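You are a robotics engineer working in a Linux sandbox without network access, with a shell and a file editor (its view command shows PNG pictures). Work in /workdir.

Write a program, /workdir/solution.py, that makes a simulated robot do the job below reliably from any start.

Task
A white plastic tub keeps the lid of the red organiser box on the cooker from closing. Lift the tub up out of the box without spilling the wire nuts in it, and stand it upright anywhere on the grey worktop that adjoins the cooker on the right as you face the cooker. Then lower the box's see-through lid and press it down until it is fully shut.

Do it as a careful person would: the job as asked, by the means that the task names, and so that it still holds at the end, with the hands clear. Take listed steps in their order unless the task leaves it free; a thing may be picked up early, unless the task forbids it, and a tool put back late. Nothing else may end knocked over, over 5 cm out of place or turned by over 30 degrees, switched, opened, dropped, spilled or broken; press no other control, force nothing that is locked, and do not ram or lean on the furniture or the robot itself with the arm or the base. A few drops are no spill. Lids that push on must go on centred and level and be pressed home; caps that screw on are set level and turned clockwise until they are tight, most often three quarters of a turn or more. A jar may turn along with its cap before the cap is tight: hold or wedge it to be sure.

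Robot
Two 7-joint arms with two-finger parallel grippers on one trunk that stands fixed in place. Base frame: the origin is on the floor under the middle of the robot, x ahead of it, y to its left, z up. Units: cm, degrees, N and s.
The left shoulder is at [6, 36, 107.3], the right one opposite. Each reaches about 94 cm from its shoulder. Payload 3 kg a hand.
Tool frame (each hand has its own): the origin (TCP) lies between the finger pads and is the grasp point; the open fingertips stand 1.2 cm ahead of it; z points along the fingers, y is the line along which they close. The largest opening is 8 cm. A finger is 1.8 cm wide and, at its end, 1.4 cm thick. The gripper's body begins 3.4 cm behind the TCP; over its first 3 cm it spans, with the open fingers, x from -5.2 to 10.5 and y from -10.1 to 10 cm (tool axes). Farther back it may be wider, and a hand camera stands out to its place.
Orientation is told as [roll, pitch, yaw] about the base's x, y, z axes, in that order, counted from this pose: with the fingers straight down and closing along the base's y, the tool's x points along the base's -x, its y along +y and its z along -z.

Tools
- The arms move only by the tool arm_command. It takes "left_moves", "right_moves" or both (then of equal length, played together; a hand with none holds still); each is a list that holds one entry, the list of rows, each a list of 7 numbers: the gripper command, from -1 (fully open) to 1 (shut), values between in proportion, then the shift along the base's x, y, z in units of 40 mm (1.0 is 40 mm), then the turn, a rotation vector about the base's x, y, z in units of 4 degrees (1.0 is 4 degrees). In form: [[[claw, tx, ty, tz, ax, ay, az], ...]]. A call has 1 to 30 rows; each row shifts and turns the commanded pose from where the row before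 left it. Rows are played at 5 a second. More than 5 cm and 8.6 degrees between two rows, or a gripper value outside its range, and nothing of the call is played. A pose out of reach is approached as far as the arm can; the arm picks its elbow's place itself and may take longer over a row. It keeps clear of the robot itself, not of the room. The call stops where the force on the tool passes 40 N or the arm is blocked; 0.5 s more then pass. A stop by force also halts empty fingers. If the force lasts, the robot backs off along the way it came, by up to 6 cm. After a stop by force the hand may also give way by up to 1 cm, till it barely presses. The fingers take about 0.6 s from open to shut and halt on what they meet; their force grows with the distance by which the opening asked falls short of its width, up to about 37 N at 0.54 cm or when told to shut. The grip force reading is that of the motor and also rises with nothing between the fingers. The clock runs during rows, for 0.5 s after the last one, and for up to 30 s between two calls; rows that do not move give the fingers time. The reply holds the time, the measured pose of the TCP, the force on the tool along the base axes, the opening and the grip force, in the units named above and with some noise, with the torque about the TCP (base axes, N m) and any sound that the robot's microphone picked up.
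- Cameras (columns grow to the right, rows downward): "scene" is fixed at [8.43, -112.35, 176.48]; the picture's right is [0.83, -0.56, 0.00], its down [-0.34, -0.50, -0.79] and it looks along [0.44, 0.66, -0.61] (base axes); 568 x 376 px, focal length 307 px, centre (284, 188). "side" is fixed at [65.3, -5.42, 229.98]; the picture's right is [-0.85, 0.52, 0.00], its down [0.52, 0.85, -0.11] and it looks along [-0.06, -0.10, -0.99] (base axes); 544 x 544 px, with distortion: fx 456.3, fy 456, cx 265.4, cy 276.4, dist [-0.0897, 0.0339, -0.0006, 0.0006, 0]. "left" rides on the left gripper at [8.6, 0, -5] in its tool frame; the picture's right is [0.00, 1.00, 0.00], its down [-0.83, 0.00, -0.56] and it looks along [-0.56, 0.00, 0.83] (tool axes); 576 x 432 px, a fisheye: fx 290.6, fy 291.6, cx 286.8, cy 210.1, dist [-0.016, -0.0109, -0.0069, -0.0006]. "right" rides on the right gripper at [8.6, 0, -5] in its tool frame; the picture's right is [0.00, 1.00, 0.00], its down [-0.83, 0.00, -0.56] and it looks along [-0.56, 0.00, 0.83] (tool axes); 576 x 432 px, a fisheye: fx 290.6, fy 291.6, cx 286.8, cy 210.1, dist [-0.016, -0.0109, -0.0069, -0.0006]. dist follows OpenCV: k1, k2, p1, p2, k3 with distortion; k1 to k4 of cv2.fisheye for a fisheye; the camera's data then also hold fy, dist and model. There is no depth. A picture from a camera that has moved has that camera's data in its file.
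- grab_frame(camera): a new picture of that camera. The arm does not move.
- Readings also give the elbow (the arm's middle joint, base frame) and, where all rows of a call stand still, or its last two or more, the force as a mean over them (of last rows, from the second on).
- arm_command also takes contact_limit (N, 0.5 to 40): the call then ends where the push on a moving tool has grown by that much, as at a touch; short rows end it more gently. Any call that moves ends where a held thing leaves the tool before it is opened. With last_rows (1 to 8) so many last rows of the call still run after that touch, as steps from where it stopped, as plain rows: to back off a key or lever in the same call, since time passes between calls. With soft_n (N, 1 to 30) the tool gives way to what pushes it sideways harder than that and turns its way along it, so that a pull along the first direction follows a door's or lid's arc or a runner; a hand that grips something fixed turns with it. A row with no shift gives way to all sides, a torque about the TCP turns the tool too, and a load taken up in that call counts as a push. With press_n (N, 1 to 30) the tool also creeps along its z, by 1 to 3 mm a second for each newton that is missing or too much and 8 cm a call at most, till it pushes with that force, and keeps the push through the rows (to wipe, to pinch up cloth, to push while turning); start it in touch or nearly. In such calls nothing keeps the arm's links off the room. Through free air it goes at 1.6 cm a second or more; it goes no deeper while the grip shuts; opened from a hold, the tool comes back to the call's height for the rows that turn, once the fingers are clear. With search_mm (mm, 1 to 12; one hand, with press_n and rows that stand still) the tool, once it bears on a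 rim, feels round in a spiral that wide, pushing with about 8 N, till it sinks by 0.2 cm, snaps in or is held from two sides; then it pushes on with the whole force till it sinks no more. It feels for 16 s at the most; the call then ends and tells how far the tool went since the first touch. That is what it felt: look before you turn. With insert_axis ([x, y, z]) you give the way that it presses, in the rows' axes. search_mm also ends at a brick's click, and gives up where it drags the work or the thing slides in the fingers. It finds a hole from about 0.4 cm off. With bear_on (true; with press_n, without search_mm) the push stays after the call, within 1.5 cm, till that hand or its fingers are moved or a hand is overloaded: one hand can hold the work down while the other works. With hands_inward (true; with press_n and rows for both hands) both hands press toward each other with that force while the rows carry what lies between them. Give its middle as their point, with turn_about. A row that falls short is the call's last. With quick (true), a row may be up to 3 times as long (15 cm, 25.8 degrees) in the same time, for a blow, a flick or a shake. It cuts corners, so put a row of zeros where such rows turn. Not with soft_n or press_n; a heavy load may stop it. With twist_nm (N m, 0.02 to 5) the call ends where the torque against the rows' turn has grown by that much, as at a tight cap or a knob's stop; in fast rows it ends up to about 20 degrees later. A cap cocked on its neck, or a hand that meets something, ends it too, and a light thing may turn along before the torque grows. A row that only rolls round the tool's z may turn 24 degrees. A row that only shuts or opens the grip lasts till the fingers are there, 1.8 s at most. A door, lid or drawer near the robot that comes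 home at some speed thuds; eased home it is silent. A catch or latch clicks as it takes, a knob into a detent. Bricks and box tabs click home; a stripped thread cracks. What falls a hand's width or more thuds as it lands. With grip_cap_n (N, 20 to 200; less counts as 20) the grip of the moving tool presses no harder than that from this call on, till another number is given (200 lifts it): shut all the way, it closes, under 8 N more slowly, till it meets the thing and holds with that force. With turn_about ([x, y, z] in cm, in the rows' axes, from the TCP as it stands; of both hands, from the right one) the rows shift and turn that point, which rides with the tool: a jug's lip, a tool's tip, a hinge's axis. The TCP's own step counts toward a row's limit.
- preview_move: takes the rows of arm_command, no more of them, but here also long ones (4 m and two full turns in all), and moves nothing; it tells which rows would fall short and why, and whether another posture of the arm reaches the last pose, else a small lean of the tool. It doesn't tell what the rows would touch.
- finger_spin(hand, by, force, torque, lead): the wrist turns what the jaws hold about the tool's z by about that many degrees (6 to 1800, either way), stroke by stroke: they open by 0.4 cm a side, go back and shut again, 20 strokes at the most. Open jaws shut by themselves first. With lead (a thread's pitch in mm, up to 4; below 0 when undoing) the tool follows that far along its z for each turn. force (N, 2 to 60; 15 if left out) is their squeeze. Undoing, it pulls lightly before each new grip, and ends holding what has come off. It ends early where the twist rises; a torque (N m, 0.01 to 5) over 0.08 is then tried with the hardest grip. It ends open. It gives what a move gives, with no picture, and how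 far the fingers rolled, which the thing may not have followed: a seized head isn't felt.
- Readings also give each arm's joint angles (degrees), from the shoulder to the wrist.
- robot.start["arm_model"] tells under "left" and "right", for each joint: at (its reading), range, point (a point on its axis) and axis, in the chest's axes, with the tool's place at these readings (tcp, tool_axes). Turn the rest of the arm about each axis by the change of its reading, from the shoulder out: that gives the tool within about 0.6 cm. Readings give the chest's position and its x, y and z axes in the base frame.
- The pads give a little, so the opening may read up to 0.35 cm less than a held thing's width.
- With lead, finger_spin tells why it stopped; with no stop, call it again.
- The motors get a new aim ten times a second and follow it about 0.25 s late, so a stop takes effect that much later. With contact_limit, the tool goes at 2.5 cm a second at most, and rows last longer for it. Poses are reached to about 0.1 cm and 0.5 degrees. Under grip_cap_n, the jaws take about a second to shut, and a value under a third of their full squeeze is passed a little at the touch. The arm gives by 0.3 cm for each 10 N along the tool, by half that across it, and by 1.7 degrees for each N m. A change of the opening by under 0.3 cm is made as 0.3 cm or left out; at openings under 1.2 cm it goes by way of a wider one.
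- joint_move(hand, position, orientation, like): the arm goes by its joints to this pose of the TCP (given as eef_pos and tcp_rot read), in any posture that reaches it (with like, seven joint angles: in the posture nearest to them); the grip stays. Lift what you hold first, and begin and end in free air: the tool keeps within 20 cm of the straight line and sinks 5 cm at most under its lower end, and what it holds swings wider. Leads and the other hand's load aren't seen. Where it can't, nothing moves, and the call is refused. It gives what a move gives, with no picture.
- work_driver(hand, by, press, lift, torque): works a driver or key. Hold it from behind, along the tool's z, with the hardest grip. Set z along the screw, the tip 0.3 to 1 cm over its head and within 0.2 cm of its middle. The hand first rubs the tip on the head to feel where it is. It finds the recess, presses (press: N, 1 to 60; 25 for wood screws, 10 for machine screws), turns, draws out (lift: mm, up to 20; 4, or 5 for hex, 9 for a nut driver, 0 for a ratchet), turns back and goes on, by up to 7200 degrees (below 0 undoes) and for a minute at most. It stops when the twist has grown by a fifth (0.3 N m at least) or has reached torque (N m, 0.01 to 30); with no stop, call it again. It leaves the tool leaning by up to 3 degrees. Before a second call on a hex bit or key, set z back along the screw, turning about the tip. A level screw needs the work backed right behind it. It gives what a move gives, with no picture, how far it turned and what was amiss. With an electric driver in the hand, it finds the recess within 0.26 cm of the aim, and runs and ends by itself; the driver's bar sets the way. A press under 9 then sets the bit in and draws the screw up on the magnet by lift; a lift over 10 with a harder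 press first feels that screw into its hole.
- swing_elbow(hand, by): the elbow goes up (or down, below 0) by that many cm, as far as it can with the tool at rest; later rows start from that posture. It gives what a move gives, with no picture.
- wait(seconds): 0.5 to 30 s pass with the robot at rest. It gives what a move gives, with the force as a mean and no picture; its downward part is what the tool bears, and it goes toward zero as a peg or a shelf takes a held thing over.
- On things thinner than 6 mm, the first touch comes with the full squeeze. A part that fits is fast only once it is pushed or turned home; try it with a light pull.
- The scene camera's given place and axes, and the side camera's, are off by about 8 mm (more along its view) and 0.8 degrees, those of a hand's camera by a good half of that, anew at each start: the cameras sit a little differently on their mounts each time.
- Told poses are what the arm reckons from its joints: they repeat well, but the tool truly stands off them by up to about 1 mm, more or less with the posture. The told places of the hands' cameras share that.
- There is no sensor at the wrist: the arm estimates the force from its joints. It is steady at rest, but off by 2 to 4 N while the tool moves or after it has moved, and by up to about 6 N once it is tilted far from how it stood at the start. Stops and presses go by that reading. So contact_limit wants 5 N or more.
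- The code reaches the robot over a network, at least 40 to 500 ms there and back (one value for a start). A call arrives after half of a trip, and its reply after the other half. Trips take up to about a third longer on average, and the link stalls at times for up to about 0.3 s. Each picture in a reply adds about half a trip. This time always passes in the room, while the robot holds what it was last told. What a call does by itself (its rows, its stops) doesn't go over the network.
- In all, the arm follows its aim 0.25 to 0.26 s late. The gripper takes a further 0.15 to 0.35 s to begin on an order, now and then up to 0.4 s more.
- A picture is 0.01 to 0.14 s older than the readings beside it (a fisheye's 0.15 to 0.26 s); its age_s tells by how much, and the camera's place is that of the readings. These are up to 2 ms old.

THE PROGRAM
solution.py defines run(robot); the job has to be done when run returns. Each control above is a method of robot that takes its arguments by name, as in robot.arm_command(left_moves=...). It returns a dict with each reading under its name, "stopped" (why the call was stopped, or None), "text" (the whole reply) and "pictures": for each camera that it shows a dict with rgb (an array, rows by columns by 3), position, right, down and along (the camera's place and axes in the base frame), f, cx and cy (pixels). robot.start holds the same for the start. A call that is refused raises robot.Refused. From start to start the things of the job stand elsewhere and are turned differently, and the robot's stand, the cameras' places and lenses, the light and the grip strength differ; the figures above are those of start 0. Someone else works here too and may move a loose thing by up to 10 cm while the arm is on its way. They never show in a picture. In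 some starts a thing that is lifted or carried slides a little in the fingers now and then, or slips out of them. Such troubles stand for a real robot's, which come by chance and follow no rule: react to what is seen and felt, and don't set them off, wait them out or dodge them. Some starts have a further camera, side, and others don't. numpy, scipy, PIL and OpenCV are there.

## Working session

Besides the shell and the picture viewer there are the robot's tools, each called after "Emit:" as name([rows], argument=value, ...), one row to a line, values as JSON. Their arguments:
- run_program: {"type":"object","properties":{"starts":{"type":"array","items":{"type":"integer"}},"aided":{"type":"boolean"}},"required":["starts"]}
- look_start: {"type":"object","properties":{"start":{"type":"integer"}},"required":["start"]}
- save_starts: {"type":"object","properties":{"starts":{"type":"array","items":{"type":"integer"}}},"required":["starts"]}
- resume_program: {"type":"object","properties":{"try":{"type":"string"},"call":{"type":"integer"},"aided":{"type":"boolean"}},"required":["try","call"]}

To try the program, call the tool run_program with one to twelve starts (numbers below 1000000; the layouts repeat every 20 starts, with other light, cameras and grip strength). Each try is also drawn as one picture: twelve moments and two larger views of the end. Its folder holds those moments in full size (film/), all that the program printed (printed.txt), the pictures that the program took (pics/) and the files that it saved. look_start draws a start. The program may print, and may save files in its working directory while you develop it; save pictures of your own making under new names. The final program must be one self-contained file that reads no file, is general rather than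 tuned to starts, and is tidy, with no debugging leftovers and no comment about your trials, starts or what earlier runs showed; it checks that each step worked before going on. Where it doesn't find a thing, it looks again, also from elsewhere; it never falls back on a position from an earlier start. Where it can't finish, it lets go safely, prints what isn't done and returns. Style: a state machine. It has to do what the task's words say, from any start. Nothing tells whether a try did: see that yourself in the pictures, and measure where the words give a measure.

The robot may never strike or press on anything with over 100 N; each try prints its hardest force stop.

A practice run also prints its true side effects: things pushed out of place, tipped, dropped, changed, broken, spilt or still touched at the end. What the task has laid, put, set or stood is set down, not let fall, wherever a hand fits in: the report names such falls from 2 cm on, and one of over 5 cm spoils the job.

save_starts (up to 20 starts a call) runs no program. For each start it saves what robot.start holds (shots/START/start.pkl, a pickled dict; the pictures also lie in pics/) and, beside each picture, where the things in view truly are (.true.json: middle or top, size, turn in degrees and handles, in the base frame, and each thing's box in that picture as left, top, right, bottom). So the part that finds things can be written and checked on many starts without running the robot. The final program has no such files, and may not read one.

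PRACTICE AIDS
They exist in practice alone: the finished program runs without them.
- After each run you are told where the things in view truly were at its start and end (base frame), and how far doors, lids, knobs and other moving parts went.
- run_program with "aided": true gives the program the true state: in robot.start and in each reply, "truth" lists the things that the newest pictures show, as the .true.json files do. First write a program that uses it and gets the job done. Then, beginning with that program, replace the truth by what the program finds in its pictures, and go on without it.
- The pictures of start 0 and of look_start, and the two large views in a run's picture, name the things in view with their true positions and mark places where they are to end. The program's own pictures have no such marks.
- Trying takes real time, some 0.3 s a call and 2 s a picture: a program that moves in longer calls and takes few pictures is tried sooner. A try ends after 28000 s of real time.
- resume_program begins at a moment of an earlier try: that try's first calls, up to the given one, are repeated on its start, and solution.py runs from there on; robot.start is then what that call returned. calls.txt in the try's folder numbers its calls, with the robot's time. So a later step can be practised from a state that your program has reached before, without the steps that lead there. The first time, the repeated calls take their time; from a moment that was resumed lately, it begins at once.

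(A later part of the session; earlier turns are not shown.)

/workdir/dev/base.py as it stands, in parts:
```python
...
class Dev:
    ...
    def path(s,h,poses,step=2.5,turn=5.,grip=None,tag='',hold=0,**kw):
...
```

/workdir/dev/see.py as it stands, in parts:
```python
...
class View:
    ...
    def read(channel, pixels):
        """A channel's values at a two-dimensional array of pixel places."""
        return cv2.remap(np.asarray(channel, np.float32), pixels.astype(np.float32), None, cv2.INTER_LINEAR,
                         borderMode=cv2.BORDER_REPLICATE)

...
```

Emit:
run_program(starts=[102,106,107,109,43,200,201,203,208,212,213,214])

```text
start 102: the program ran to its end; ended at 120 s after 41 calls; force stops 0; side effects: none; picture: runs/024_start102/film.png
truly, at the start (base frame, cm): empty mixing cup middle [63.0, 15.0, 97.2], turned 0.0 degrees; right worktop top [88.0, -60.0, 92.2], turned 0.0 degrees; screw organiser lid middle [77.2, 15.0, 110.0], turned to 72.0 degrees (shut 0.0, open 100.0)
truly, at the end (base frame, cm): empty mixing cup middle [70.4, -27.4, 96.2], turned 4.0 degrees; right worktop top [88.0, -60.0, 92.2], turned 0.0 degrees; screw organiser lid middle [68.7, 15.0, 98.2], turned to -0.0 degrees (shut 0.0, open 100.0)
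truly, parts that move: screw organiser lid turns from 0 (shut) to 100 (open) degrees: 72 at the start, -0 to 72 on the way, -0 at the end; range front right knob turns from 180 (shut) to 0 (open) degrees: 180 at the start, 180 to 180 on the way, 180 at the end; range oven dial turns from 0 (shut) to 260 (open) degrees: 0 at the start, 0 to 0 on the way, 0 at the end; near base cabinet drawer slides from 0 (shut) to 360 (open) mm: 0 at the start, 0 to 0 on the way, 0 at the end
Done: the tub stands on the worktop and the lid is shut.

start 106: the program ran to its end; ended at 107 s after 39 calls; force stops 0; side effects: none; picture: runs/024_start106/film.png
truly, at the start (base frame, cm): empty mixing cup middle [64.3, 25.0, 97.2], turned 0.0 degrees; right worktop top [93.0, -50.0, 92.2], turned 0.0 degrees; screw organiser lid middle [78.5, 25.0, 110.0], turned to 71.9 degrees (shut 0.0, open 100.0)
truly, at the end (base frame, cm): empty mixing cup middle [72.6, -13.5, 96.2], turned -1.0 degrees; right worktop top [93.0, -50.0, 92.2], turned 0.0 degrees; screw organiser lid middle [70.0, 25.0, 98.2], turned to -0.0 degrees (shut 0.0, open 100.0)
truly, parts that move: screw organiser lid turns from 0 (shut) to 100 (open) degrees: 71.9 at the start, -0 to 71.9 on the way, -0 at the end; range front right knob turns from 180 (shut) to 0 (open) degrees: 180 at the start, 180 to 180 on the way, 180 at the end; range oven dial turns from 0 (shut) to 260 (open) degrees: 0 at the start, 0 to 0 on the way, 0 at the end
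Done: the tub stands on the worktop and the lid is shut.

start 107: the program ran to its end; ended at 115 s after 41 calls; force stops 0; side effects: none; picture: runs/024_start107/film.png
truly, at the start (base frame, cm): empty mixing cup middle [64.7, 20.0, 97.2], turned 0.0 degrees; right worktop top [93.0, -55.0, 92.2], turned 0.0 degrees; screw organiser lid middle [78.9, 20.0, 110.0], turned to 71.9 degrees (shut 0.0, open 100.0)
truly, at the end (base frame, cm): empty mixing cup middle [75.2, -22.0, 96.2], turned 4.0 degrees; right worktop top [93.0, -55.0, 92.2], turned 0.0 degrees; screw organiser lid middle [70.4, 20.0, 98.2], turned to -0.0 degrees (shut 0.0, open 100.0)
truly, parts that move: screw organiser lid turns from 0 (shut) to 100 (open) degrees: 71.9 at the start, -0 to 71.9 on the way, -0 at the end; range front right knob turns from 180 (shut) to 0 (open) degrees: 180 at the start, 180 to 180 on the way, 180 at the end; range oven dial turns from 0 (shut) to 260 (open) degrees: 0 at the start, 0 to 0 on the way, 0 at the end; near base cabinet drawer slides from 0 (shut) to 360 (open) mm: 0 at the start, 0 to 0 on the way, 0 at the end; range back right knob turns from 180 (shut) to 0 (open) degrees: 180 at the start, 180 to 180 on the way, 180 at the end
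Done: the tub stands on the worktop and the lid is shut.

start 109: the program ran to its end; ended at 113 s after 39 calls; force stops 0; side effects: none; picture: runs/024_start109/film.png
truly, at the start (base frame, cm): empty mixing cup middle [68.0, 30.0, 97.2], turned 0.0 degrees; right worktop top [93.0, -45.0, 92.2], turned 0.0 degrees; screw organiser lid middle [82.2, 30.0, 110.0], turned to 72.0 degrees (shut 0.0, open 100.0)
truly, at the end (base frame, cm): empty mixing cup middle [73.4, -9.4, 96.2], turned -5.0 degrees; right worktop top [93.0, -45.0, 92.2], turned 0.0 degrees; screw organiser lid middle [73.7, 30.0, 98.2], turned to -0.0 degrees (shut 0.0, open 100.0)
truly, parts that move: screw organiser lid turns from 0 (shut) to 100 (open) degrees: 72 at the start, -0 to 72 on the way, -0 at the end; range front right knob turns from 180 (shut) to 0 (open) degrees: 180 at the start, 180 to 180 on the way, 180 at the end; range oven dial turns from 0 (shut) to 260 (open) degrees: 0 at the start, 0 to 0 on the way, 0 at the end; near base cabinet drawer slides from 0 (shut) to 360 (open) mm: 0 at the start, 0 to 0 on the way, 0 at the end
Done: the tub stands on the worktop and the lid is shut.

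start 43: the program ran to its end; ended at 114 s after 39 calls; force stops 0; side effects: none; picture: runs/024_start43/film.png
truly, at the start (base frame, cm): empty mixing cup middle [65.4, 25.0, 97.2], turned 0.0 degrees; right worktop top [93.0, -50.0, 92.2], turned 0.0 degrees; screw organiser lid middle [79.6, 25.0, 110.0], turned to 71.9 degrees (shut 0.0, open 100.0)
truly, at the end (base frame, cm): empty mixing cup middle [73.0, -13.8, 96.2], turned 1.0 degrees; right worktop top [93.0, -50.0, 92.2], turned 0.0 degrees; screw organiser lid middle [71.1, 25.0, 98.2], turned to -0.0 degrees (shut 0.0, open 100.0)
truly, parts that move: screw organiser lid turns from 0 (shut) to 100 (open) degrees: 71.9 at the start, -0 to 71.9 on the way, -0 at the end; range front right knob turns from 180 (shut) to 0 (open) degrees: 180 at the start, 180 to 180 on the way, 180 at the end; range oven dial turns from 0 (shut) to 260 (open) degrees: 0 at the start, 0 to 0 on the way, 0 at the end; near base cabinet drawer slides from 0 (shut) to 360 (open) mm: 0 at the start, 0 to 0 on the way, 0 at the end
Done: the tub stands on the worktop and the lid is shut.

start 200: the program ran to its end; ended at 124 s after 41 calls; force stops 0; side effects: none; picture: runs/024_start200/film.png
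truly, at the start (base frame, cm): empty mixing cup middle [63.0, 20.0, 97.2], turned 0.0 degrees; right worktop top [88.0, -55.0, 92.2], turned 0.0 degrees; screw organiser lid middle [77.2, 20.0, 110.0], turned to 72.0 degrees (shut 0.0, open 100.0)
truly, at the end (base frame, cm): empty mixing cup middle [70.2, -22.3, 96.2], turned 1.0 degrees; right worktop top [88.0, -55.0, 92.2], turned 0.0 degrees; screw organiser lid middle [68.7, 20.0, 98.2], turned to -0.0 degrees (shut 0.0, open 100.0)
truly, parts that move: screw organiser lid turns from 0 (shut) to 100 (open) degrees: 72 at the start, -0 to 72 on the way, -0 at the end; range front right knob turns from 180 (shut) to 0 (open) degrees: 180 at the start, 180 to 180 on the way, 180 at the end; range oven dial turns from 0 (shut) to 260 (open) degrees: 0 at the start, 0 to 0 on the way, 0 at the end; near base cabinet drawer slides from 0 (shut) to 360 (open) mm: 0 at the start, 0 to 0 on the way, 0 at the end
Done: the tub stands on the worktop and the lid is shut.

start 201: the program ran to its end; ended at 105 s after 39 calls; force stops 0; side effects: none; picture: runs/024_start201/film.png
truly, at the start (base frame, cm): empty mixing cup middle [63.0, 30.0, 97.2], turned 0.0 degrees; right worktop top [88.0, -45.0, 92.2], turned 0.0 degrees; screw organiser lid middle [77.2, 30.0, 110.0], turned to 72.0 degrees (shut 0.0, open 100.0)
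truly, at the end (base frame, cm): empty mixing cup middle [70.6, -12.0, 96.2], turned -5.0 degrees; right worktop top [88.0, -45.0, 92.2], turned 0.0 degrees; screw organiser lid middle [68.7, 30.0, 98.2], turned to -0.0 degrees (shut 0.0, open 100.0)
truly, parts that move: screw organiser lid turns from 0 (shut) to 100 (open) degrees: 72 at the start, -0 to 72 on the way, -0 at the end; range front right knob turns from 180 (shut) to 0 (open) degrees: 180 at the start, 180 to 180 on the way, 180 at the end; range oven dial turns from 0 (shut) to 260 (open) degrees: 0 at the start, 0 to 0 on the way, 0 at the end; near base cabinet drawer slides from 0 (shut) to 360 (open) mm: 0 at the start, 0 to 0 on the way, 0 at the end
Done: the tub stands on the worktop and the lid is shut.

start 203: the program ran to its end; ended at 107 s after 39 calls; force stops 0; side effects: none; picture: runs/024_start203/film.png
truly, at the start (base frame, cm): empty mixing cup middle [65.4, 25.0, 97.2], turned 0.0 degrees; right worktop top [93.0, -50.0, 92.2], turned 0.0 degrees; screw organiser lid middle [79.6, 25.0, 110.0], turned to 71.9 degrees (shut 0.0, open 100.0); wire nut middle [63.0, 34.6, 94.4], turned -89.0 degrees; wire nut middle [63.1, 39.1, 94.4], turned -90.0 degrees
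truly, at the end (base frame, cm): empty mixing cup middle [72.2, -14.1, 96.2], turned 0.0 degrees; right worktop top [93.0, -50.0, 92.2], turned 0.0 degrees; screw organiser lid middle [71.1, 25.0, 98.2], turned to -0.0 degrees (shut 0.0, open 100.0)
truly, parts that move: screw organiser lid turns from 0 (shut) to 100 (open) degrees: 71.9 at the start, -0 to 71.9 on the way, -0 at the end; range front right knob turns from 180 (shut) to 0 (open) degrees: 180 at the start, 180 to 180 on the way, 180 at the end; range oven dial turns from 0 (shut) to 260 (open) degrees: 0 at the start, 0 to 0 on the way, 0 at the end; near base cabinet drawer slides from 0 (shut) to 360 (open) mm: 0 at the start, 0 to 0 on the way, 0 at the end
Done: the tub stands on the worktop and the lid is shut.

start 208: the program ran to its end; ended at 121 s after 41 calls; force stops 0; side effects: none; picture: runs/024_start208/film.png
truly, at the start (base frame, cm): empty mixing cup middle [59.2, 20.0, 97.2], turned 0.0 degrees; right worktop top [88.0, -55.0, 92.2], turned 0.0 degrees; screw organiser lid middle [73.4, 20.0, 110.0], turned to 71.9 degrees (shut 0.0, open 100.0)
truly, at the end (base frame, cm): empty mixing cup middle [69.6, -22.3, 96.2], turned 1.0 degrees; right worktop top [88.0, -55.0, 92.2], turned 0.0 degrees; screw organiser lid middle [64.9, 20.0, 98.2], turned to -0.0 degrees (shut 0.0, open 100.0)
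truly, parts that move: screw organiser lid turns from 0 (shut) to 100 (open) degrees: 71.9 at the start, -0 to 71.9 on the way, -0 at the end; range front right knob turns from 180 (shut) to 0 (open) degrees: 180 at the start, 180 to 180 on the way, 180 at the end; range oven dial turns from 0 (shut) to 260 (open) degrees: 0 at the start, 0 to 0 on the way, 0 at the end; near base cabinet drawer slides from 0 (shut) to 360 (open) mm: 0 at the start, 0 to 0 on the way, 0 at the end
Done: the tub stands on the worktop and the lid is shut.

start 212: the program ran to its end; ended at 124 s after 41 calls; force stops 0; side effects: none; picture: runs/024_start212/film.png
truly, at the start (base frame, cm): empty mixing cup middle [60.1, 10.0, 97.2], turned 0.0 degrees; right worktop top [88.0, -65.0, 92.2], turned 0.0 degrees; screw organiser lid middle [74.3, 10.0, 110.0], turned to 71.9 degrees (shut 0.0, open 100.0)
truly, at the end (base frame, cm): empty mixing cup middle [70.6, -31.8, 96.2], turned 0.0 degrees; right worktop top [88.0, -65.0, 92.2], turned 0.0 degrees; screw organiser lid middle [65.8, 10.0, 98.2], turned to -0.0 degrees (shut 0.0, open 100.0)
truly, parts that move: screw organiser lid turns from 0 (shut) to 100 (open) degrees: 71.9 at the start, -0 to 71.9 on the way, -0 at the end; range front right knob turns from 180 (shut) to 0 (open) degrees: 180 at the start, 180 to 180 on the way, 180 at the end; range oven dial turns from 0 (shut) to 260 (open) degrees: 0 at the start, 0 to 0 on the way, 0 at the end; near base cabinet drawer slides from 0 (shut) to 360 (open) mm: 0 at the start, 0 to 0 on the way, 0 at the end
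Done: the tub stands on the worktop and the lid is shut.

start 213: the program ran to its end; ended at 105 s after 39 calls; force stops 0; side effects: none; picture: runs/024_start213/film.png
truly, at the start (base frame, cm): empty mixing cup middle [68.0, 25.0, 97.2], turned 0.0 degrees; right worktop top [93.0, -50.0, 92.2], turned 0.0 degrees; screw organiser lid middle [82.2, 25.0, 110.0], turned to 72.0 degrees (shut 0.0, open 100.0)
truly, at the end (base frame, cm): empty mixing cup middle [72.8, -13.7, 96.2], turned 0.0 degrees; right worktop top [93.0, -50.0, 92.2], turned 0.0 degrees; screw organiser lid middle [73.7, 25.0, 98.2], turned to -0.0 degrees (shut 0.0, open 100.0)
truly, parts that move: screw organiser lid turns from 0 (shut) to 100 (open) degrees: 72 at the start, -0 to 72 on the way, -0 at the end; range front right knob turns from 180 (shut) to 0 (open) degrees: 180 at the start, 180 to 180 on the way, 180 at the end; range oven dial turns from 0 (shut) to 260 (open) degrees: 0 at the start, 0 to 0 on the way, 0 at the end; near base cabinet drawer slides from 0 (shut) to 360 (open) mm: 0 at the start, 0 to 0 on the way, 0 at the end
Done: the tub stands on the worktop and the lid is shut.

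start 214: the program ran to its end; ended at 113 s after 41 calls; force stops 0; side effects: none; picture: runs/024_start214/film.png
truly, at the start (base frame, cm): empty mixing cup middle [68.0, 20.0, 97.2], turned 0.0 degrees; right worktop top [93.0, -55.0, 92.2], turned 0.0 degrees; screw organiser lid middle [82.2, 20.0, 110.0], turned to 72.0 degrees (shut 0.0, open 100.0)
truly, at the end (base frame, cm): empty mixing cup middle [75.3, -21.9, 96.2], turned 1.0 degrees; right worktop top [93.0, -55.0, 92.2], turned 0.0 degrees; screw organiser lid middle [73.7, 20.0, 98.2], turned to -0.0 degrees (shut 0.0, open 100.0)
truly, parts that move: screw organiser lid turns from 0 (shut) to 100 (open) degrees: 72 at the start, -0 to 72 on the way, -0 at the end; range front right knob turns from 180 (shut) to 0 (open) degrees: 180 at the start, 180 to 180 on the way, 180 at the end; range oven dial turns from 0 (shut) to 260 (open) degrees: 0 at the start, 0 to 0 on the way, 0 at the end; near base cabinet drawer slides from 0 (shut) to 360 (open) mm: 0 at the start, 0 to 0 on the way, 0 at the end
Done: the tub stands on the worktop and the lid is shut.
```

View /workdir/runs/024_start213/film.png

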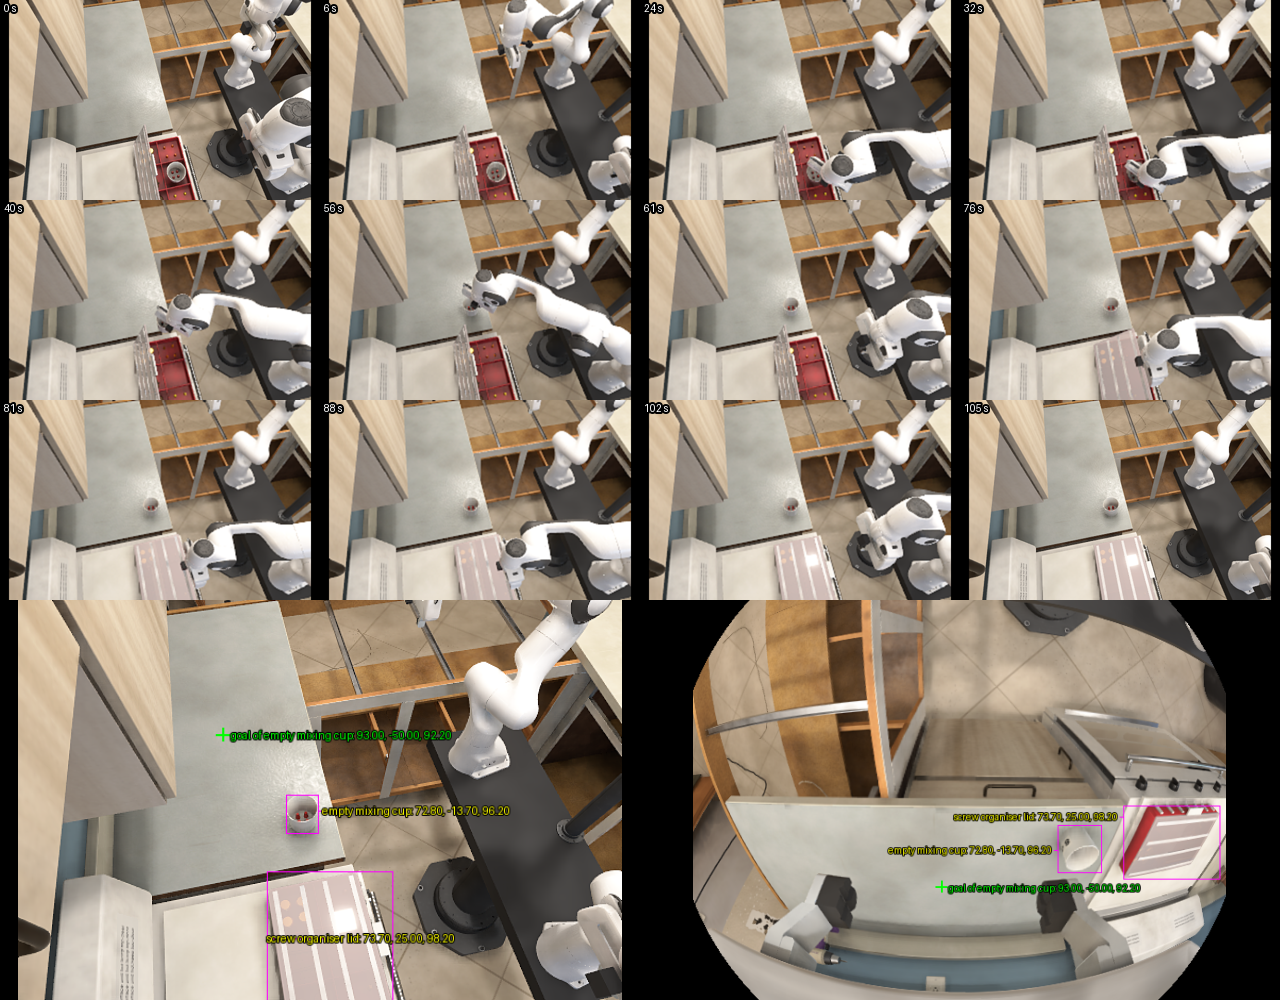

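Emit:
run_program(starts=[300,301,302,303,304,306,307,309,310,312,313,315])

```text
start 300: the program ran to its end; ended at 113 s after 41 calls; force stops 0; side effects: wire nut tipped; wire nut tipped; wire nut tipped; wire nut was pushed out of place; wire nut was pushed out of place; wire nut was pushed out of place; picture: runs/025_start300/film.png
truly, at the start (base frame, cm): empty mixing cup middle [63.0, 20.0, 97.2], turned 0.0 degrees; right worktop top [88.0, -55.0, 92.2], turned 0.0 degrees; screw organiser lid middle [77.2, 20.0, 110.0], turned to 72.0 degrees (shut 0.0, open 100.0)
truly, at the end (base frame, cm): empty mixing cup middle [70.5, -21.8, 96.2], turned 8.0 degrees; right worktop top [88.0, -55.0, 92.2], turned 0.0 degrees; screw organiser lid middle [68.7, 20.0, 98.2], turned to -0.0 degrees (shut 0.0, open 100.0)
truly, parts that move: screw organiser lid turns from 0 (shut) to 100 (open) degrees: 72 at the start, -0 to 72 on the way, -0 at the end; range front right knob turns from 180 (shut) to 0 (open) degrees: 180 at the start, 180 to 180 on the way, 180 at the end; range oven dial turns from 0 (shut) to 260 (open) degrees: 0 at the start, 0 to 0 on the way, 0 at the end; near base cabinet drawer slides from 0 (shut) to 360 (open) mm: 0 at the start, 0 to 0 on the way, 0 at the end
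Done: the tub stands on the worktop and the lid is shut.

start 301: the program ran to its end; ended at 103 s after 39 calls; force stops 0; side effects: none; picture: runs/025_start301/film.png
truly, at the start (base frame, cm): empty mixing cup middle [63.0, 30.0, 97.2], turned 0.0 degrees; right worktop top [88.0, -45.0, 92.2], turned 0.0 degrees; screw organiser lid middle [77.2, 30.0, 110.0], turned to 72.0 degrees (shut 0.0, open 100.0)
truly, at the end (base frame, cm): empty mixing cup middle [70.8, -11.9, 96.2], turned -4.0 degrees; right worktop top [88.0, -45.0, 92.2], turned 0.0 degrees; screw organiser lid middle [68.7, 30.0, 98.2], turned to -0.0 degrees (shut 0.0, open 100.0)
truly, parts that move: screw organiser lid turns from 0 (shut) to 100 (open) degrees: 72 at the start, -0 to 72 on the way, -0 at the end; range front right knob turns from 180 (shut) to 0 (open) degrees: 180 at the start, 180 to 180 on the way, 180 at the end; range oven dial turns from 0 (shut) to 260 (open) degrees: 0 at the start, 0 to 0 on the way, 0 at the end; near base cabinet drawer slides from 0 (shut) to 360 (open) mm: 0 at the start, 0 to 0 on the way, 0 at the end
Done: the tub stands on the worktop and the lid is shut.

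start 302: the program ran to its end; ended at 121 s after 41 calls; force stops 0; side effects: none; picture: runs/025_start302/film.png
truly, at the start (base frame, cm): empty mixing cup middle [63.0, 15.0, 97.2], turned 0.0 degrees; right worktop top [88.0, -60.0, 92.2], turned 0.0 degrees; screw organiser lid middle [77.2, 15.0, 110.0], turned to 72.0 degrees (shut 0.0, open 100.0)
truly, at the end (base frame, cm): empty mixing cup middle [70.5, -27.5, 96.2], turned 3.0 degrees; right worktop top [88.0, -60.0, 92.2], turned 0.0 degrees; screw organiser lid middle [68.7, 15.0, 98.2], turned to -0.0 degrees (shut 0.0, open 100.0)
truly, parts that move: screw organiser lid turns from 0 (shut) to 100 (open) degrees: 72 at the start, -0 to 72 on the way, -0 at the end; range front right knob turns from 180 (shut) to 0 (open) degrees: 180 at the start, 180 to 180 on the way, 180 at the end; range oven dial turns from 0 (shut) to 260 (open) degrees: 0 at the start, 0 to 0 on the way, 0 at the end; near base cabinet drawer slides from 0 (shut) to 360 (open) mm: 0 at the start, 0 to 0 on the way, 0 at the end
Done: the tub stands on the worktop and the lid is shut.

start 303: the program ran to its end; ended at 112 s after 39 calls; force stops 0; side effects: none; picture: runs/025_start303/film.png
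truly, at the start (base frame, cm): empty mixing cup middle [65.4, 25.0, 97.2], turned 0.0 degrees; right worktop top [93.0, -50.0, 92.2], turned 0.0 degrees; screw organiser lid middle [79.6, 25.0, 110.0], turned to 71.9 degrees (shut 0.0, open 100.0)
truly, at the end (base frame, cm): empty mixing cup middle [72.4, -13.7, 96.2], turned -3.0 degrees; right worktop top [93.0, -50.0, 92.2], turned 0.0 degrees; screw organiser lid middle [71.1, 25.0, 98.2], turned to -0.0 degrees (shut 0.0, open 100.0)
truly, parts that move: screw organiser lid turns from 0 (shut) to 100 (open) degrees: 71.9 at the start, -0 to 71.9 on the way, -0 at the end; range front right knob turns from 180 (shut) to 0 (open) degrees: 180 at the start, 180 to 180 on the way, 180 at the end; range oven dial turns from 0 (shut) to 260 (open) degrees: 0 at the start, 0 to 0 on the way, 0 at the end
Done: the tub stands on the worktop and the lid is shut.

start 304: the program ran to its end; ended at 120 s after 41 calls; force stops 0; side effects: none; picture: runs/025_start304/film.png
truly, at the start (base frame, cm): empty mixing cup middle [59.0, 20.0, 97.2], turned 0.0 degrees; right worktop top [88.0, -55.0, 92.2], turned 0.0 degrees; screw organiser lid middle [73.2, 20.0, 110.0], turned to 71.9 degrees (shut 0.0, open 100.0)
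truly, at the end (base frame, cm): empty mixing cup middle [70.7, -22.8, 96.2], turned 7.0 degrees; right worktop top [88.0, -55.0, 92.2], turned 0.0 degrees; screw organiser lid middle [64.7, 20.0, 98.2], turned to -0.0 degrees (shut 0.0, open 100.0)
truly, parts that move: screw organiser lid turns from 0 (shut) to 100 (open) degrees: 71.9 at the start, -0 to 71.9 on the way, -0 at the end; range front right knob turns from 180 (shut) to 0 (open) degrees: 180 at the start, 180 to 180 on the way, 180 at the end; range oven dial turns from 0 (shut) to 260 (open) degrees: 0 at the start, 0 to 0 on the way, 0 at the end; near base cabinet drawer slides from 0 (shut) to 360 (open) mm: 0 at the start, 0 to 0 on the way, 0 at the end
Done: the tub stands on the worktop and the lid is shut.

start 306: the program ran to its end; ended at 105 s after 39 calls; force stops 0; side effects: wire nut tipped; wire nut tipped; wire nut tipped; wire nut was pushed out of place; wire nut was pushed out of place; wire nut was pushed out of place; picture: runs/025_start306/film.png
truly, at the start (base frame, cm): empty mixing cup middle [64.3, 25.0, 97.2], turned 0.0 degrees; right worktop top [93.0, -50.0, 92.2], turned 0.0 degrees; screw organiser lid middle [78.5, 25.0, 110.0], turned to 71.9 degrees (shut 0.0, open 100.0)
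truly, at the end (base frame, cm): empty mixing cup middle [73.1, -13.8, 96.2], turned -7.0 degrees; right worktop top [93.0, -50.0, 92.2], turned 0.0 degrees; screw organiser lid middle [70.1, 25.0, 98.2], turned to -0.0 degrees (shut 0.0, open 100.0)
truly, parts that move: screw organiser lid turns from 0 (shut) to 100 (open) degrees: 71.9 at the start, -0 to 71.9 on the way, -0 at the end; range front right knob turns from 180 (shut) to 0 (open) degrees: 180 at the start, 180 to 180 on the way, 180 at the end; range oven dial turns from 0 (shut) to 260 (open) degrees: 0 at the start, 0 to 0 on the way, 0 at the end; near base cabinet drawer slides from 0 (shut) to 360 (open) mm: 0 at the start, 0 to 0 on the way, 0 at the end
Done: the tub stands on the worktop and the lid is shut.

start 307: the program ran to its end; ended at 112 s after 41 calls; force stops 0; side effects: wire nut tipped; wire nut tipped; wire nut tipped; wire nut was pushed out of place; wire nut was pushed out of place; wire nut was pushed out of place; picture: runs/025_start307/film.png
truly, at the start (base frame, cm): empty mixing cup middle [64.7, 20.0, 97.2], turned 0.0 degrees; right worktop top [93.0, -55.0, 92.2], turned 0.0 degrees; screw organiser lid middle [78.9, 20.0, 110.0], turned to 71.9 degrees (shut 0.0, open 100.0); wire nut middle [62.3, 29.6, 94.4], turned -89.0 degrees; wire nut middle [63.5, 18.8, 94.8], turned 0.0 degrees; wire nut middle [65.9, 21.2, 94.8], turned 0.0 degrees; wire nut middle [62.4, 34.1, 94.4], turned -90.0 degrees; wire nut middle [65.9, 18.8, 94.8], turned 0.0 degrees; wire nut middle [67.2, 29.5, 94.4], turned -85.0 degrees; wire nut middle [66.8, 34.2, 94.4], turned -89.0 degrees
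truly, at the end (base frame, cm): empty mixing cup middle [74.7, -22.5, 96.2], turned 3.0 degrees; right worktop top [93.0, -55.0, 92.2], turned 0.0 degrees; screw organiser lid middle [70.4, 20.0, 98.2], turned to -0.0 degrees (shut 0.0, open 100.0)
truly, parts that move: screw organiser lid turns from 0 (shut) to 100 (open) degrees: 71.9 at the start, -0 to 71.9 on the way, -0 at the end; range front right knob turns from 180 (shut) to 0 (open) degrees: 180 at the start, 180 to 180 on the way, 180 at the end; range oven dial turns from 0 (shut) to 260 (open) degrees: 0 at the start, 0 to 0 on the way, 0 at the end; near base cabinet drawer slides from 0 (shut) to 360 (open) mm: 0 at the start, 0 to 0 on the way, 0 at the end
Done: the tub stands on the worktop and the lid is shut.

start 309: the program ran to its end; ended at 111 s after 39 calls; force stops 0; side effects: none; picture: runs/025_start309/film.png
truly, at the start (base frame, cm): empty mixing cup middle [68.0, 30.0, 97.2], turned 0.0 degrees; right worktop top [93.0, -45.0, 92.2], turned 0.0 degrees; screw organiser lid middle [82.2, 30.0, 110.0], turned to 72.0 degrees (shut 0.0, open 100.0)
truly, at the end (base frame, cm): empty mixing cup middle [73.6, -10.2, 96.2], turned 0.0 degrees; right worktop top [93.0, -45.0, 92.2], turned 0.0 degrees; screw organiser lid middle [73.7, 30.0, 98.2], turned to -0.0 degrees (shut 0.0, open 100.0)
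truly, parts that move: screw organiser lid turns from 0 (shut) to 100 (open) degrees: 72 at the start, -0 to 72 on the way, -0 at the end; range front right knob turns from 180 (shut) to 0 (open) degrees: 180 at the start, 180 to 180 on the way, 180 at the end; range oven dial turns from 0 (shut) to 260 (open) degrees: 0 at the start, 0 to 0 on the way, 0 at the end
Done: the tub stands on the worktop and the lid is shut.

start 310: the program ran to its end; ended at 115 s after 41 calls; force stops 0; side effects: none; picture: runs/025_start310/film.png
truly, at the start (base frame, cm): empty mixing cup middle [68.0, 20.0, 97.2], turned 0.0 degrees; right worktop top [93.0, -55.0, 92.2], turned 0.0 degrees; screw organiser lid middle [82.2, 20.0, 110.0], turned to 72.0 degrees (shut 0.0, open 100.0)
truly, at the end (base frame, cm): empty mixing cup middle [75.5, -21.9, 96.2], turned 1.0 degrees; right worktop top [93.0, -55.0, 92.2], turned 0.0 degrees; screw organiser lid middle [73.7, 20.0, 98.2], turned to -0.0 degrees (shut 0.0, open 100.0)
truly, parts that move: screw organiser lid turns from 0 (shut) to 100 (open) degrees: 72 at the start, -0 to 72 on the way, -0 at the end; range front right knob turns from 180 (shut) to 0 (open) degrees: 180 at the start, 180 to 180 on the way, 180 at the end; range oven dial turns from 0 (shut) to 260 (open) degrees: 0 at the start, 0 to 0 on the way, 0 at the end; near base cabinet drawer slides from 0 (shut) to 360 (open) mm: 0 at the start, 0 to 0 on the way, 0 at the end
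Done: the tub stands on the worktop and the lid is shut.

start 312: the program ran to its end; ended at 156 s after 54 calls; force stops 0; side effects: none; picture: runs/025_start312/film.png
truly, at the start (base frame, cm): empty mixing cup middle [60.1, 10.0, 97.2], turned 0.0 degrees; right worktop top [88.0, -65.0, 92.2], turned 0.0 degrees; screw organiser lid middle [74.3, 10.0, 110.0], turned to 71.9 degrees (shut 0.0, open 100.0)
truly, at the end (base frame, cm): empty mixing cup middle [69.5, -31.5, 96.2], turned -1.0 degrees; right worktop top [88.0, -65.0, 92.2], turned 0.0 degrees; screw organiser lid middle [65.8, 10.0, 98.2], turned to -0.0 degrees (shut 0.0, open 100.0)
truly, parts that move: screw organiser lid turns from 0 (shut) to 100 (open) degrees: 71.9 at the start, -0 to 71.9 on the way, -0 at the end; range front right knob turns from 180 (shut) to 0 (open) degrees: 180 at the start, 180 to 180 on the way, 180 at the end; range oven dial turns from 0 (shut) to 260 (open) degrees: 0 at the start, 0 to 0 on the way, 0 at the end; near base cabinet drawer slides from 0 (shut) to 360 (open) mm: 0 at the start, 0 to 0 on the way, 0 at the end
Done: the tub stands on the worktop and the lid is shut.

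start 313: the program ran to its end; ended at 106 s after 39 calls; force stops 0; side effects: none; picture: runs/025_start313/film.png
truly, at the start (base frame, cm): empty mixing cup middle [68.0, 25.0, 97.2], turned 0.0 degrees; right worktop top [93.0, -50.0, 92.2], turned 0.0 degrees; screw organiser lid middle [82.2, 25.0, 110.0], turned to 72.0 degrees (shut 0.0, open 100.0)
truly, at the end (base frame, cm): empty mixing cup middle [74.5, -13.1, 96.2], turned -7.0 degrees; right worktop top [93.0, -50.0, 92.2], turned 0.0 degrees; screw organiser lid middle [73.7, 25.0, 98.2], turned to -0.0 degrees (shut 0.0, open 100.0)
truly, parts that move: screw organiser lid turns from 0 (shut) to 100 (open) degrees: 72 at the start, -0 to 72 on the way, -0 at the end; range front right knob turns from 180 (shut) to 0 (open) degrees: 180 at the start, 180 to 180 on the way, 180 at the end; range oven dial turns from 0 (shut) to 260 (open) degrees: 0 at the start, 0 to 0 on the way, 0 at the end
Done: the tub stands on the worktop and the lid is shut.

start 315: the program ran to its end; ended at 113 s after 41 calls; force stops 0; side effects: none; picture: runs/025_start315/film.png
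truly, at the start (base frame, cm): empty mixing cup middle [63.0, 20.0, 97.2], turned 0.0 degrees; right worktop top [88.0, -55.0, 92.2], turned 0.0 degrees; screw organiser lid middle [77.2, 20.0, 110.0], turned to 72.0 degrees (shut 0.0, open 100.0)
truly, at the end (base frame, cm): empty mixing cup middle [70.2, -22.7, 96.2], turned 2.0 degrees; right worktop top [88.0, -55.0, 92.2], turned 0.0 degrees; screw organiser lid middle [68.7, 20.0, 98.2], turned to -0.0 degrees (shut 0.0, open 100.0)
truly, parts that move: screw organiser lid turns from 0 (shut) to 100 (open) degrees: 72 at the start, -0 to 72 on the way, -0 at the end; range front right knob turns from 180 (shut) to 0 (open) degrees: 180 at the start, 180 to 180 on the way, 180 at the end; range oven dial turns from 0 (shut) to 260 (open) degrees: 0 at the start, 0 to 0 on the way, 0 at the end; near base cabinet drawer slides from 0 (shut) to 360 (open) mm: 0 at the start, 0 to 0 on the way, 0 at the end
Done: the tub stands on the worktop and the lid is shut.
```

```bash
cd /workdir; cat > dev/sum.py <<'E'
import re,sys,glob,os
for d in sorted(sum([glob.glob(f'/workdir/runs/{p}_start*') for p in sys.argv[1:]],[])):
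    L=open(d+'/trace.txt').read().split('\n')
    z=lambda l: float(re.search(r'\[[-\d.]+, [-\d.]+, ([-\d.]+)\]',l).group(1))
    i=[k for k,l in enumerate(L) if l.startswith('== pinch_tub')][0]; j=[k for k,l in enumerate(L) if l.startswith('== set_tub_down')][0]
    ws=[re.search(r' w ([\d.]+)',l).group(1) for l in L[i-1:j-3] if ' w ' in l]
    print(os.path.basename(d),'z %.2f'%z(L[i-1]),'slide %.2f'%(z(L[j-2])-z(L[i-1])+1.0),*ws)
E
python dev/sum.py 024 025; sed -n '/== set_tub_down/,$p' runs/025_start312/trace.txt | cut -c1-190 | sed -E 's/np.float64//; s/stopped in row ([0-9]+).*/STOP \1/'
```

```text
024_start102 z 98.43 slide 0.10 0.43 0.43 0.38 0.38 0.38 0.38
024_start106 z 98.47 slide 0.00 0.44 0.44 0.44 0.44 0.44 0.44
024_start107 z 98.47 slide 0.07 0.41 0.38 0.38 0.38 0.38 0.38
024_start109 z 98.46 slide 0.07 0.4 0.38 0.38 0.38 0.36 0.36
024_start200 z 98.48 slide 0.03 0.39 0.39 0.39 0.39 0.39 0.39
024_start201 z 98.61 slide 0.12 0.43 0.43 0.43 0.43 0.35 0.35
024_start203 z 98.52 slide -0.03 0.42 0.42 0.42 0.42 0.42 0.42
024_start208 z 98.47 slide -0.01 0.44 0.44 0.44 0.44 0.44 0.44
024_start212 z 98.42 slide 0.03 0.43 0.43 0.43 0.43 0.43 0.43
024_start213 z 98.37 slide 0.01 0.44 0.44 0.44 0.44 0.44 0.44
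024_start214 z 98.55 slide 0.00 0.43 0.43 0.43 0.43 0.43 0.43
024_start43 z 98.56 slide 0.00 0.45 0.45 0.45 0.45 0.45 0.45
025_start300 z 98.60 slide 0.25 0.4 0.39 0.39 0.39 0.27 0.27
025_start301 z 98.55 slide 0.09 0.42 0.42 0.42 0.42 0.4 0.4
025_start302 z 98.39 slide 0.00 0.39 0.39 0.39 0.39 0.39 0.39
025_start303 z 98.55 slide 0.02 0.38 0.38 0.38 0.38 0.38 0.38
025_start304 z 98.43 slide 0.24 0.41 0.34 0.34 0.29 0.29 0.29
025_start306 z 98.61 slide 0.14 0.38 0.36 0.29 0.29 0.29 0.29
025_start307 z 98.51 slide 0.27 0.43 0.43 0.43 0.43 0.43 0.42
025_start309 z 98.44 slide 0.02 0.43 0.43 0.43 0.43 0.43 0.43
025_start310 z 98.55 slide 0.01 0.42 0.42 0.42 0.42 0.42 0.42
025_start312 z 110.21 slide -11.59 1.82 1.82 7.99 7.99 1.82 1.82 1.82 0.43 0.43 0.43 0.43 0.43 0.43
025_start313 z 98.54 slide 0.02 0.36 0.36 0.36 0.36 0.27 0.27
025_start315 z 98.54 slide 0.22 0.42 0.42 0.38 0.38 0.38 0.38
== set_tub_down -> FIND_TUB t=101.7 right w=1.82 box ([66.13, 9.81, 97.5], (0.0), 70.5) tub ([69.53, -31.65, 100.26], 0.5)
   look 10 right 
== find_tub -> SURVEY t=101.7 right w=1.82 box ([66.13, 9.81, 97.5], (0.0), 70.5) tub ([69.48, -31.52, 100.15], 1.2)
   106.9 r 20  [36.06, -45.0, 135.33] [0.0, 0.0, -0.0] F [0.3, 1.0, -2.0] w 1.82  
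   110.8 l 16  [44.19, 9.76, 127.45] [0.0, -20.0, 0.0] F [0.9, 1.2, 0.1] w 7.99  
   look 11 left 
== survey -> LOWER_LID t=110.8 left w=7.99 box ([66.18, 9.79, 97.49], (-0.0), 70.0) tub ([69.48, -31.52, 100.15], 1.2)
   115.3 l 12  [70.92, 9.82, 127.54] [-0.0, -25.0, 0.0] F [-0.1, 0.4, -0.4] w 0.0  
   118.1 l 11 10 [72.11, 9.88, 123.22] [-0.0, -25.0, -0.0] F [0.0, 1.2, 0.4] w 0.0  
   130.9 l 48 25 [53.67, 9.76, 103.31] [0.0, -3.0, 0.0] F [0.3, 0.6, 1.6] w 0.0  
   132.2 l 3  [54.37, 9.74, 107.18] [0.0, -3.0, 0.0] F [0.3, 0.6, 0.9] w 0.0  
== lower_lid -> SURVEY t=132.2 left w=0.0 box ([66.18, 9.79, 97.49], (-0.0), 70.0) tub ([69.48, -31.52, 100.15], 1.2)
   135.1 l 11  [44.22, 9.82, 127.52] [-0.0, -20.0, -0.0] F [0.2, 1.1, -0.4] w 0.0  
   look 12 left 
== survey -> PRESS_LID t=135.1 left w=0.0 box ([66.18, 9.79, 97.49], (-0.0), 7.5) tub ([69.48, -31.52, 100.15], 1.2)
   138.4 l 11  [55.42, 9.79, 105.49] [0.0, -0.0, 0.0] F [0.0, 0.3, 0.3] w 0.0  
   141.1 l 10 22 [55.42, 9.78, 101.97] [0.0, -0.0, 0.0] F [0.6, 1.0, 1.2] w 0.0  
   146.5 l 30 22 [55.39, 9.76, 99.86] [0.0, 0.0, -0.0] F [1.3, 1.0, 2.0] w 0.0  ['heard: click', 'STOP 24
   149.2 l 10  [55.39, 9.77, 108.51] [0.0, -0.0, 0.0] F [-0.1, -0.1, 0.4] w 0.0  
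== press_lid -> SURVEY t=149.2 left w=0.0 box ([66.18, 9.79, 97.49], (-0.0), 7.5) tub ([69.48, -31.52, 100.15], 1.2)
   151.9 l 10  [44.25, 9.86, 127.47] [0.0, -20.0, 0.0] F [1.2, 1.1, 0.1] w 0.0  
   look 13 left 
== survey -> DONE t=151.9 left w=0.0 box ([66.18, 9.79, 97.49], (-0.0), 0.5) tub ([69.48, -31.52, 100.15], 1.2)
   156.3 l 16  [36.02, 44.96, 135.28] [-0.0, -0.0, 0.0] F [1.2, 0.7, 0.8] w 0.0  
```

```bash
cd /workdir; sed -n '/== find_tub/,/== carry_tub/p' runs/025_start312/trace.txt | head -32 | cut -c1-170 | sed -E 's/np.float64//; s/stopped in row ([0-9]+).*/STOP \1/'
```

```text
== find_tub -> APPROACH_TUB t=14.2 left w=7.99 box ([66.1, 9.77, 97.53], (-0.1), 70.0) tub ([60.36, 9.82, 101.04], 0.2)
   19.2 l 16  [35.97, 45.05, 135.2] [0.0, 0.0, 0.0] F [0.5, 0.5, 0.0] w 7.99  
   25.2 r 24  [47.97, 13.43, 117.45] [-6.0, 0.0, 42.0] F [-1.2, -0.4, -1.9] w 1.82  
   look 4 right 
   32.4 r 6 10 [56.82, 13.62, 105.83] [-6.0, 0.0, 43.0] F [-4.2, 0.2, -1.7] w 1.82  
   look 5 right 
== approach_tub -> PINCH_TUB t=32.4 right w=1.82 box ([66.1, 9.77, 97.53], (-0.1), 70.0) tub ([60.0, 10.05, 101.16], 1.0)
   pinch right 132.88517145736017 0 1 [69.7, -31.7, 92.8]
   35.5 r 20 6 [56.98, 13.41, 102.47] [-6.0, 0.0, 43.0] F [0.9, 0.3, -1.6] w 1.82  ['STOP 10
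   36.5 r 2  [57.01, 13.42, 102.85] [-6.0, 0.0, 43.0] F [-0.1, 1.2, -1.3] w 1.82  
   38.2 r 5  [57.01, 13.42, 102.83] [-6.0, 0.0, 43.0] F [-0.1, 1.2, -1.2] w 1.82  
   40.7 r 9  [56.57, 13.94, 110.21] [-6.0, 0.0, 43.0] F [0.9, 0.2, -1.1] w 1.82  
== pinch_tub -> SURVEY t=40.7 right w=1.82 box ([66.1, 9.77, 97.53], (-0.1), 70.0) tub ([60.0, 10.05, 101.16], 1.0)
   46.8 r 27  [35.93, -45.11, 135.41] [0.0, 0.0, 0.0] F [0.2, 1.7, -3.0] w 1.82  
   50.6 l 16  [44.13, 9.79, 127.5] [-0.0, -20.0, -0.0] F [0.3, 1.9, 0.4] w 7.99  
   look 6 left 
== survey -> FIND_TUB t=50.6 left w=7.99 box ([66.13, 9.81, 97.5], (0.0), 70.5) tub ([60.0, 10.05, 101.16], 1.0)
   look 7 left 
== find_tub -> APPROACH_TUB t=50.6 left w=7.99 box ([66.13, 9.81, 97.5], (0.0), 70.5) tub ([60.31, 9.84, 101.09], 0.4)
   55.6 l 16  [35.93, 45.05, 135.39] [0.0, -0.0, -0.0] F [1.0, -0.2, -0.2] w 7.99  
   61.1 r 24  [48.08, 13.51, 117.55] [-6.0, 0.0, 43.0] F [0.4, 0.5, -2.3] w 1.82  
   look 8 right 
   68.2 r 6 10 [56.78, 13.64, 105.82] [-6.0, -0.0, 43.0] F [2.1, 0.6, -0.9] w 1.82  
   look 9 right 
== approach_tub -> PINCH_TUB t=68.2 right w=1.82 box ([66.13, 9.81, 97.5], (0.0), 70.5) tub ([60.0, 10.0, 101.17], 1.1)
   pinch right 133.03538030450878 0 1 [69.7, -31.7, 92.8]
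   73.2 r 20 6 [57.16, 13.06, 98.6] [-5.0, 0.0, 43.0] F [-0.7, 1.0, -1.5] w 1.82  
   75.5 r 5  [57.16, 13.06, 98.61] [-6.0, 0.0, 43.0] F [-0.7, 0.9, -1.4] w 0.43  
== pinch_tub -> CARRY_TUB t=75.5 right w=0.43 box ([66.13, 9.81, 97.5], (0.0), 70.5) tub ([60.0, 10.0, 101.17], 1.1)
   79.2 r 7 12 [56.64, 13.6, 105.68] [-6.0, 0.0, 43.0] F [-0.3, 0.5, -2.1] w 0.43  
   83.9 r 20  [56.64, -11.11, 105.66] [-7.0, -0.0, 43.0] F [0.0, 0.2, -2.6] w 0.43  
   85.5 r 5  [56.71, -11.08, 101.12] [-7.0, -0.0, 43.0] F [-0.1, 2.5, -0.1] w 0.43  
```

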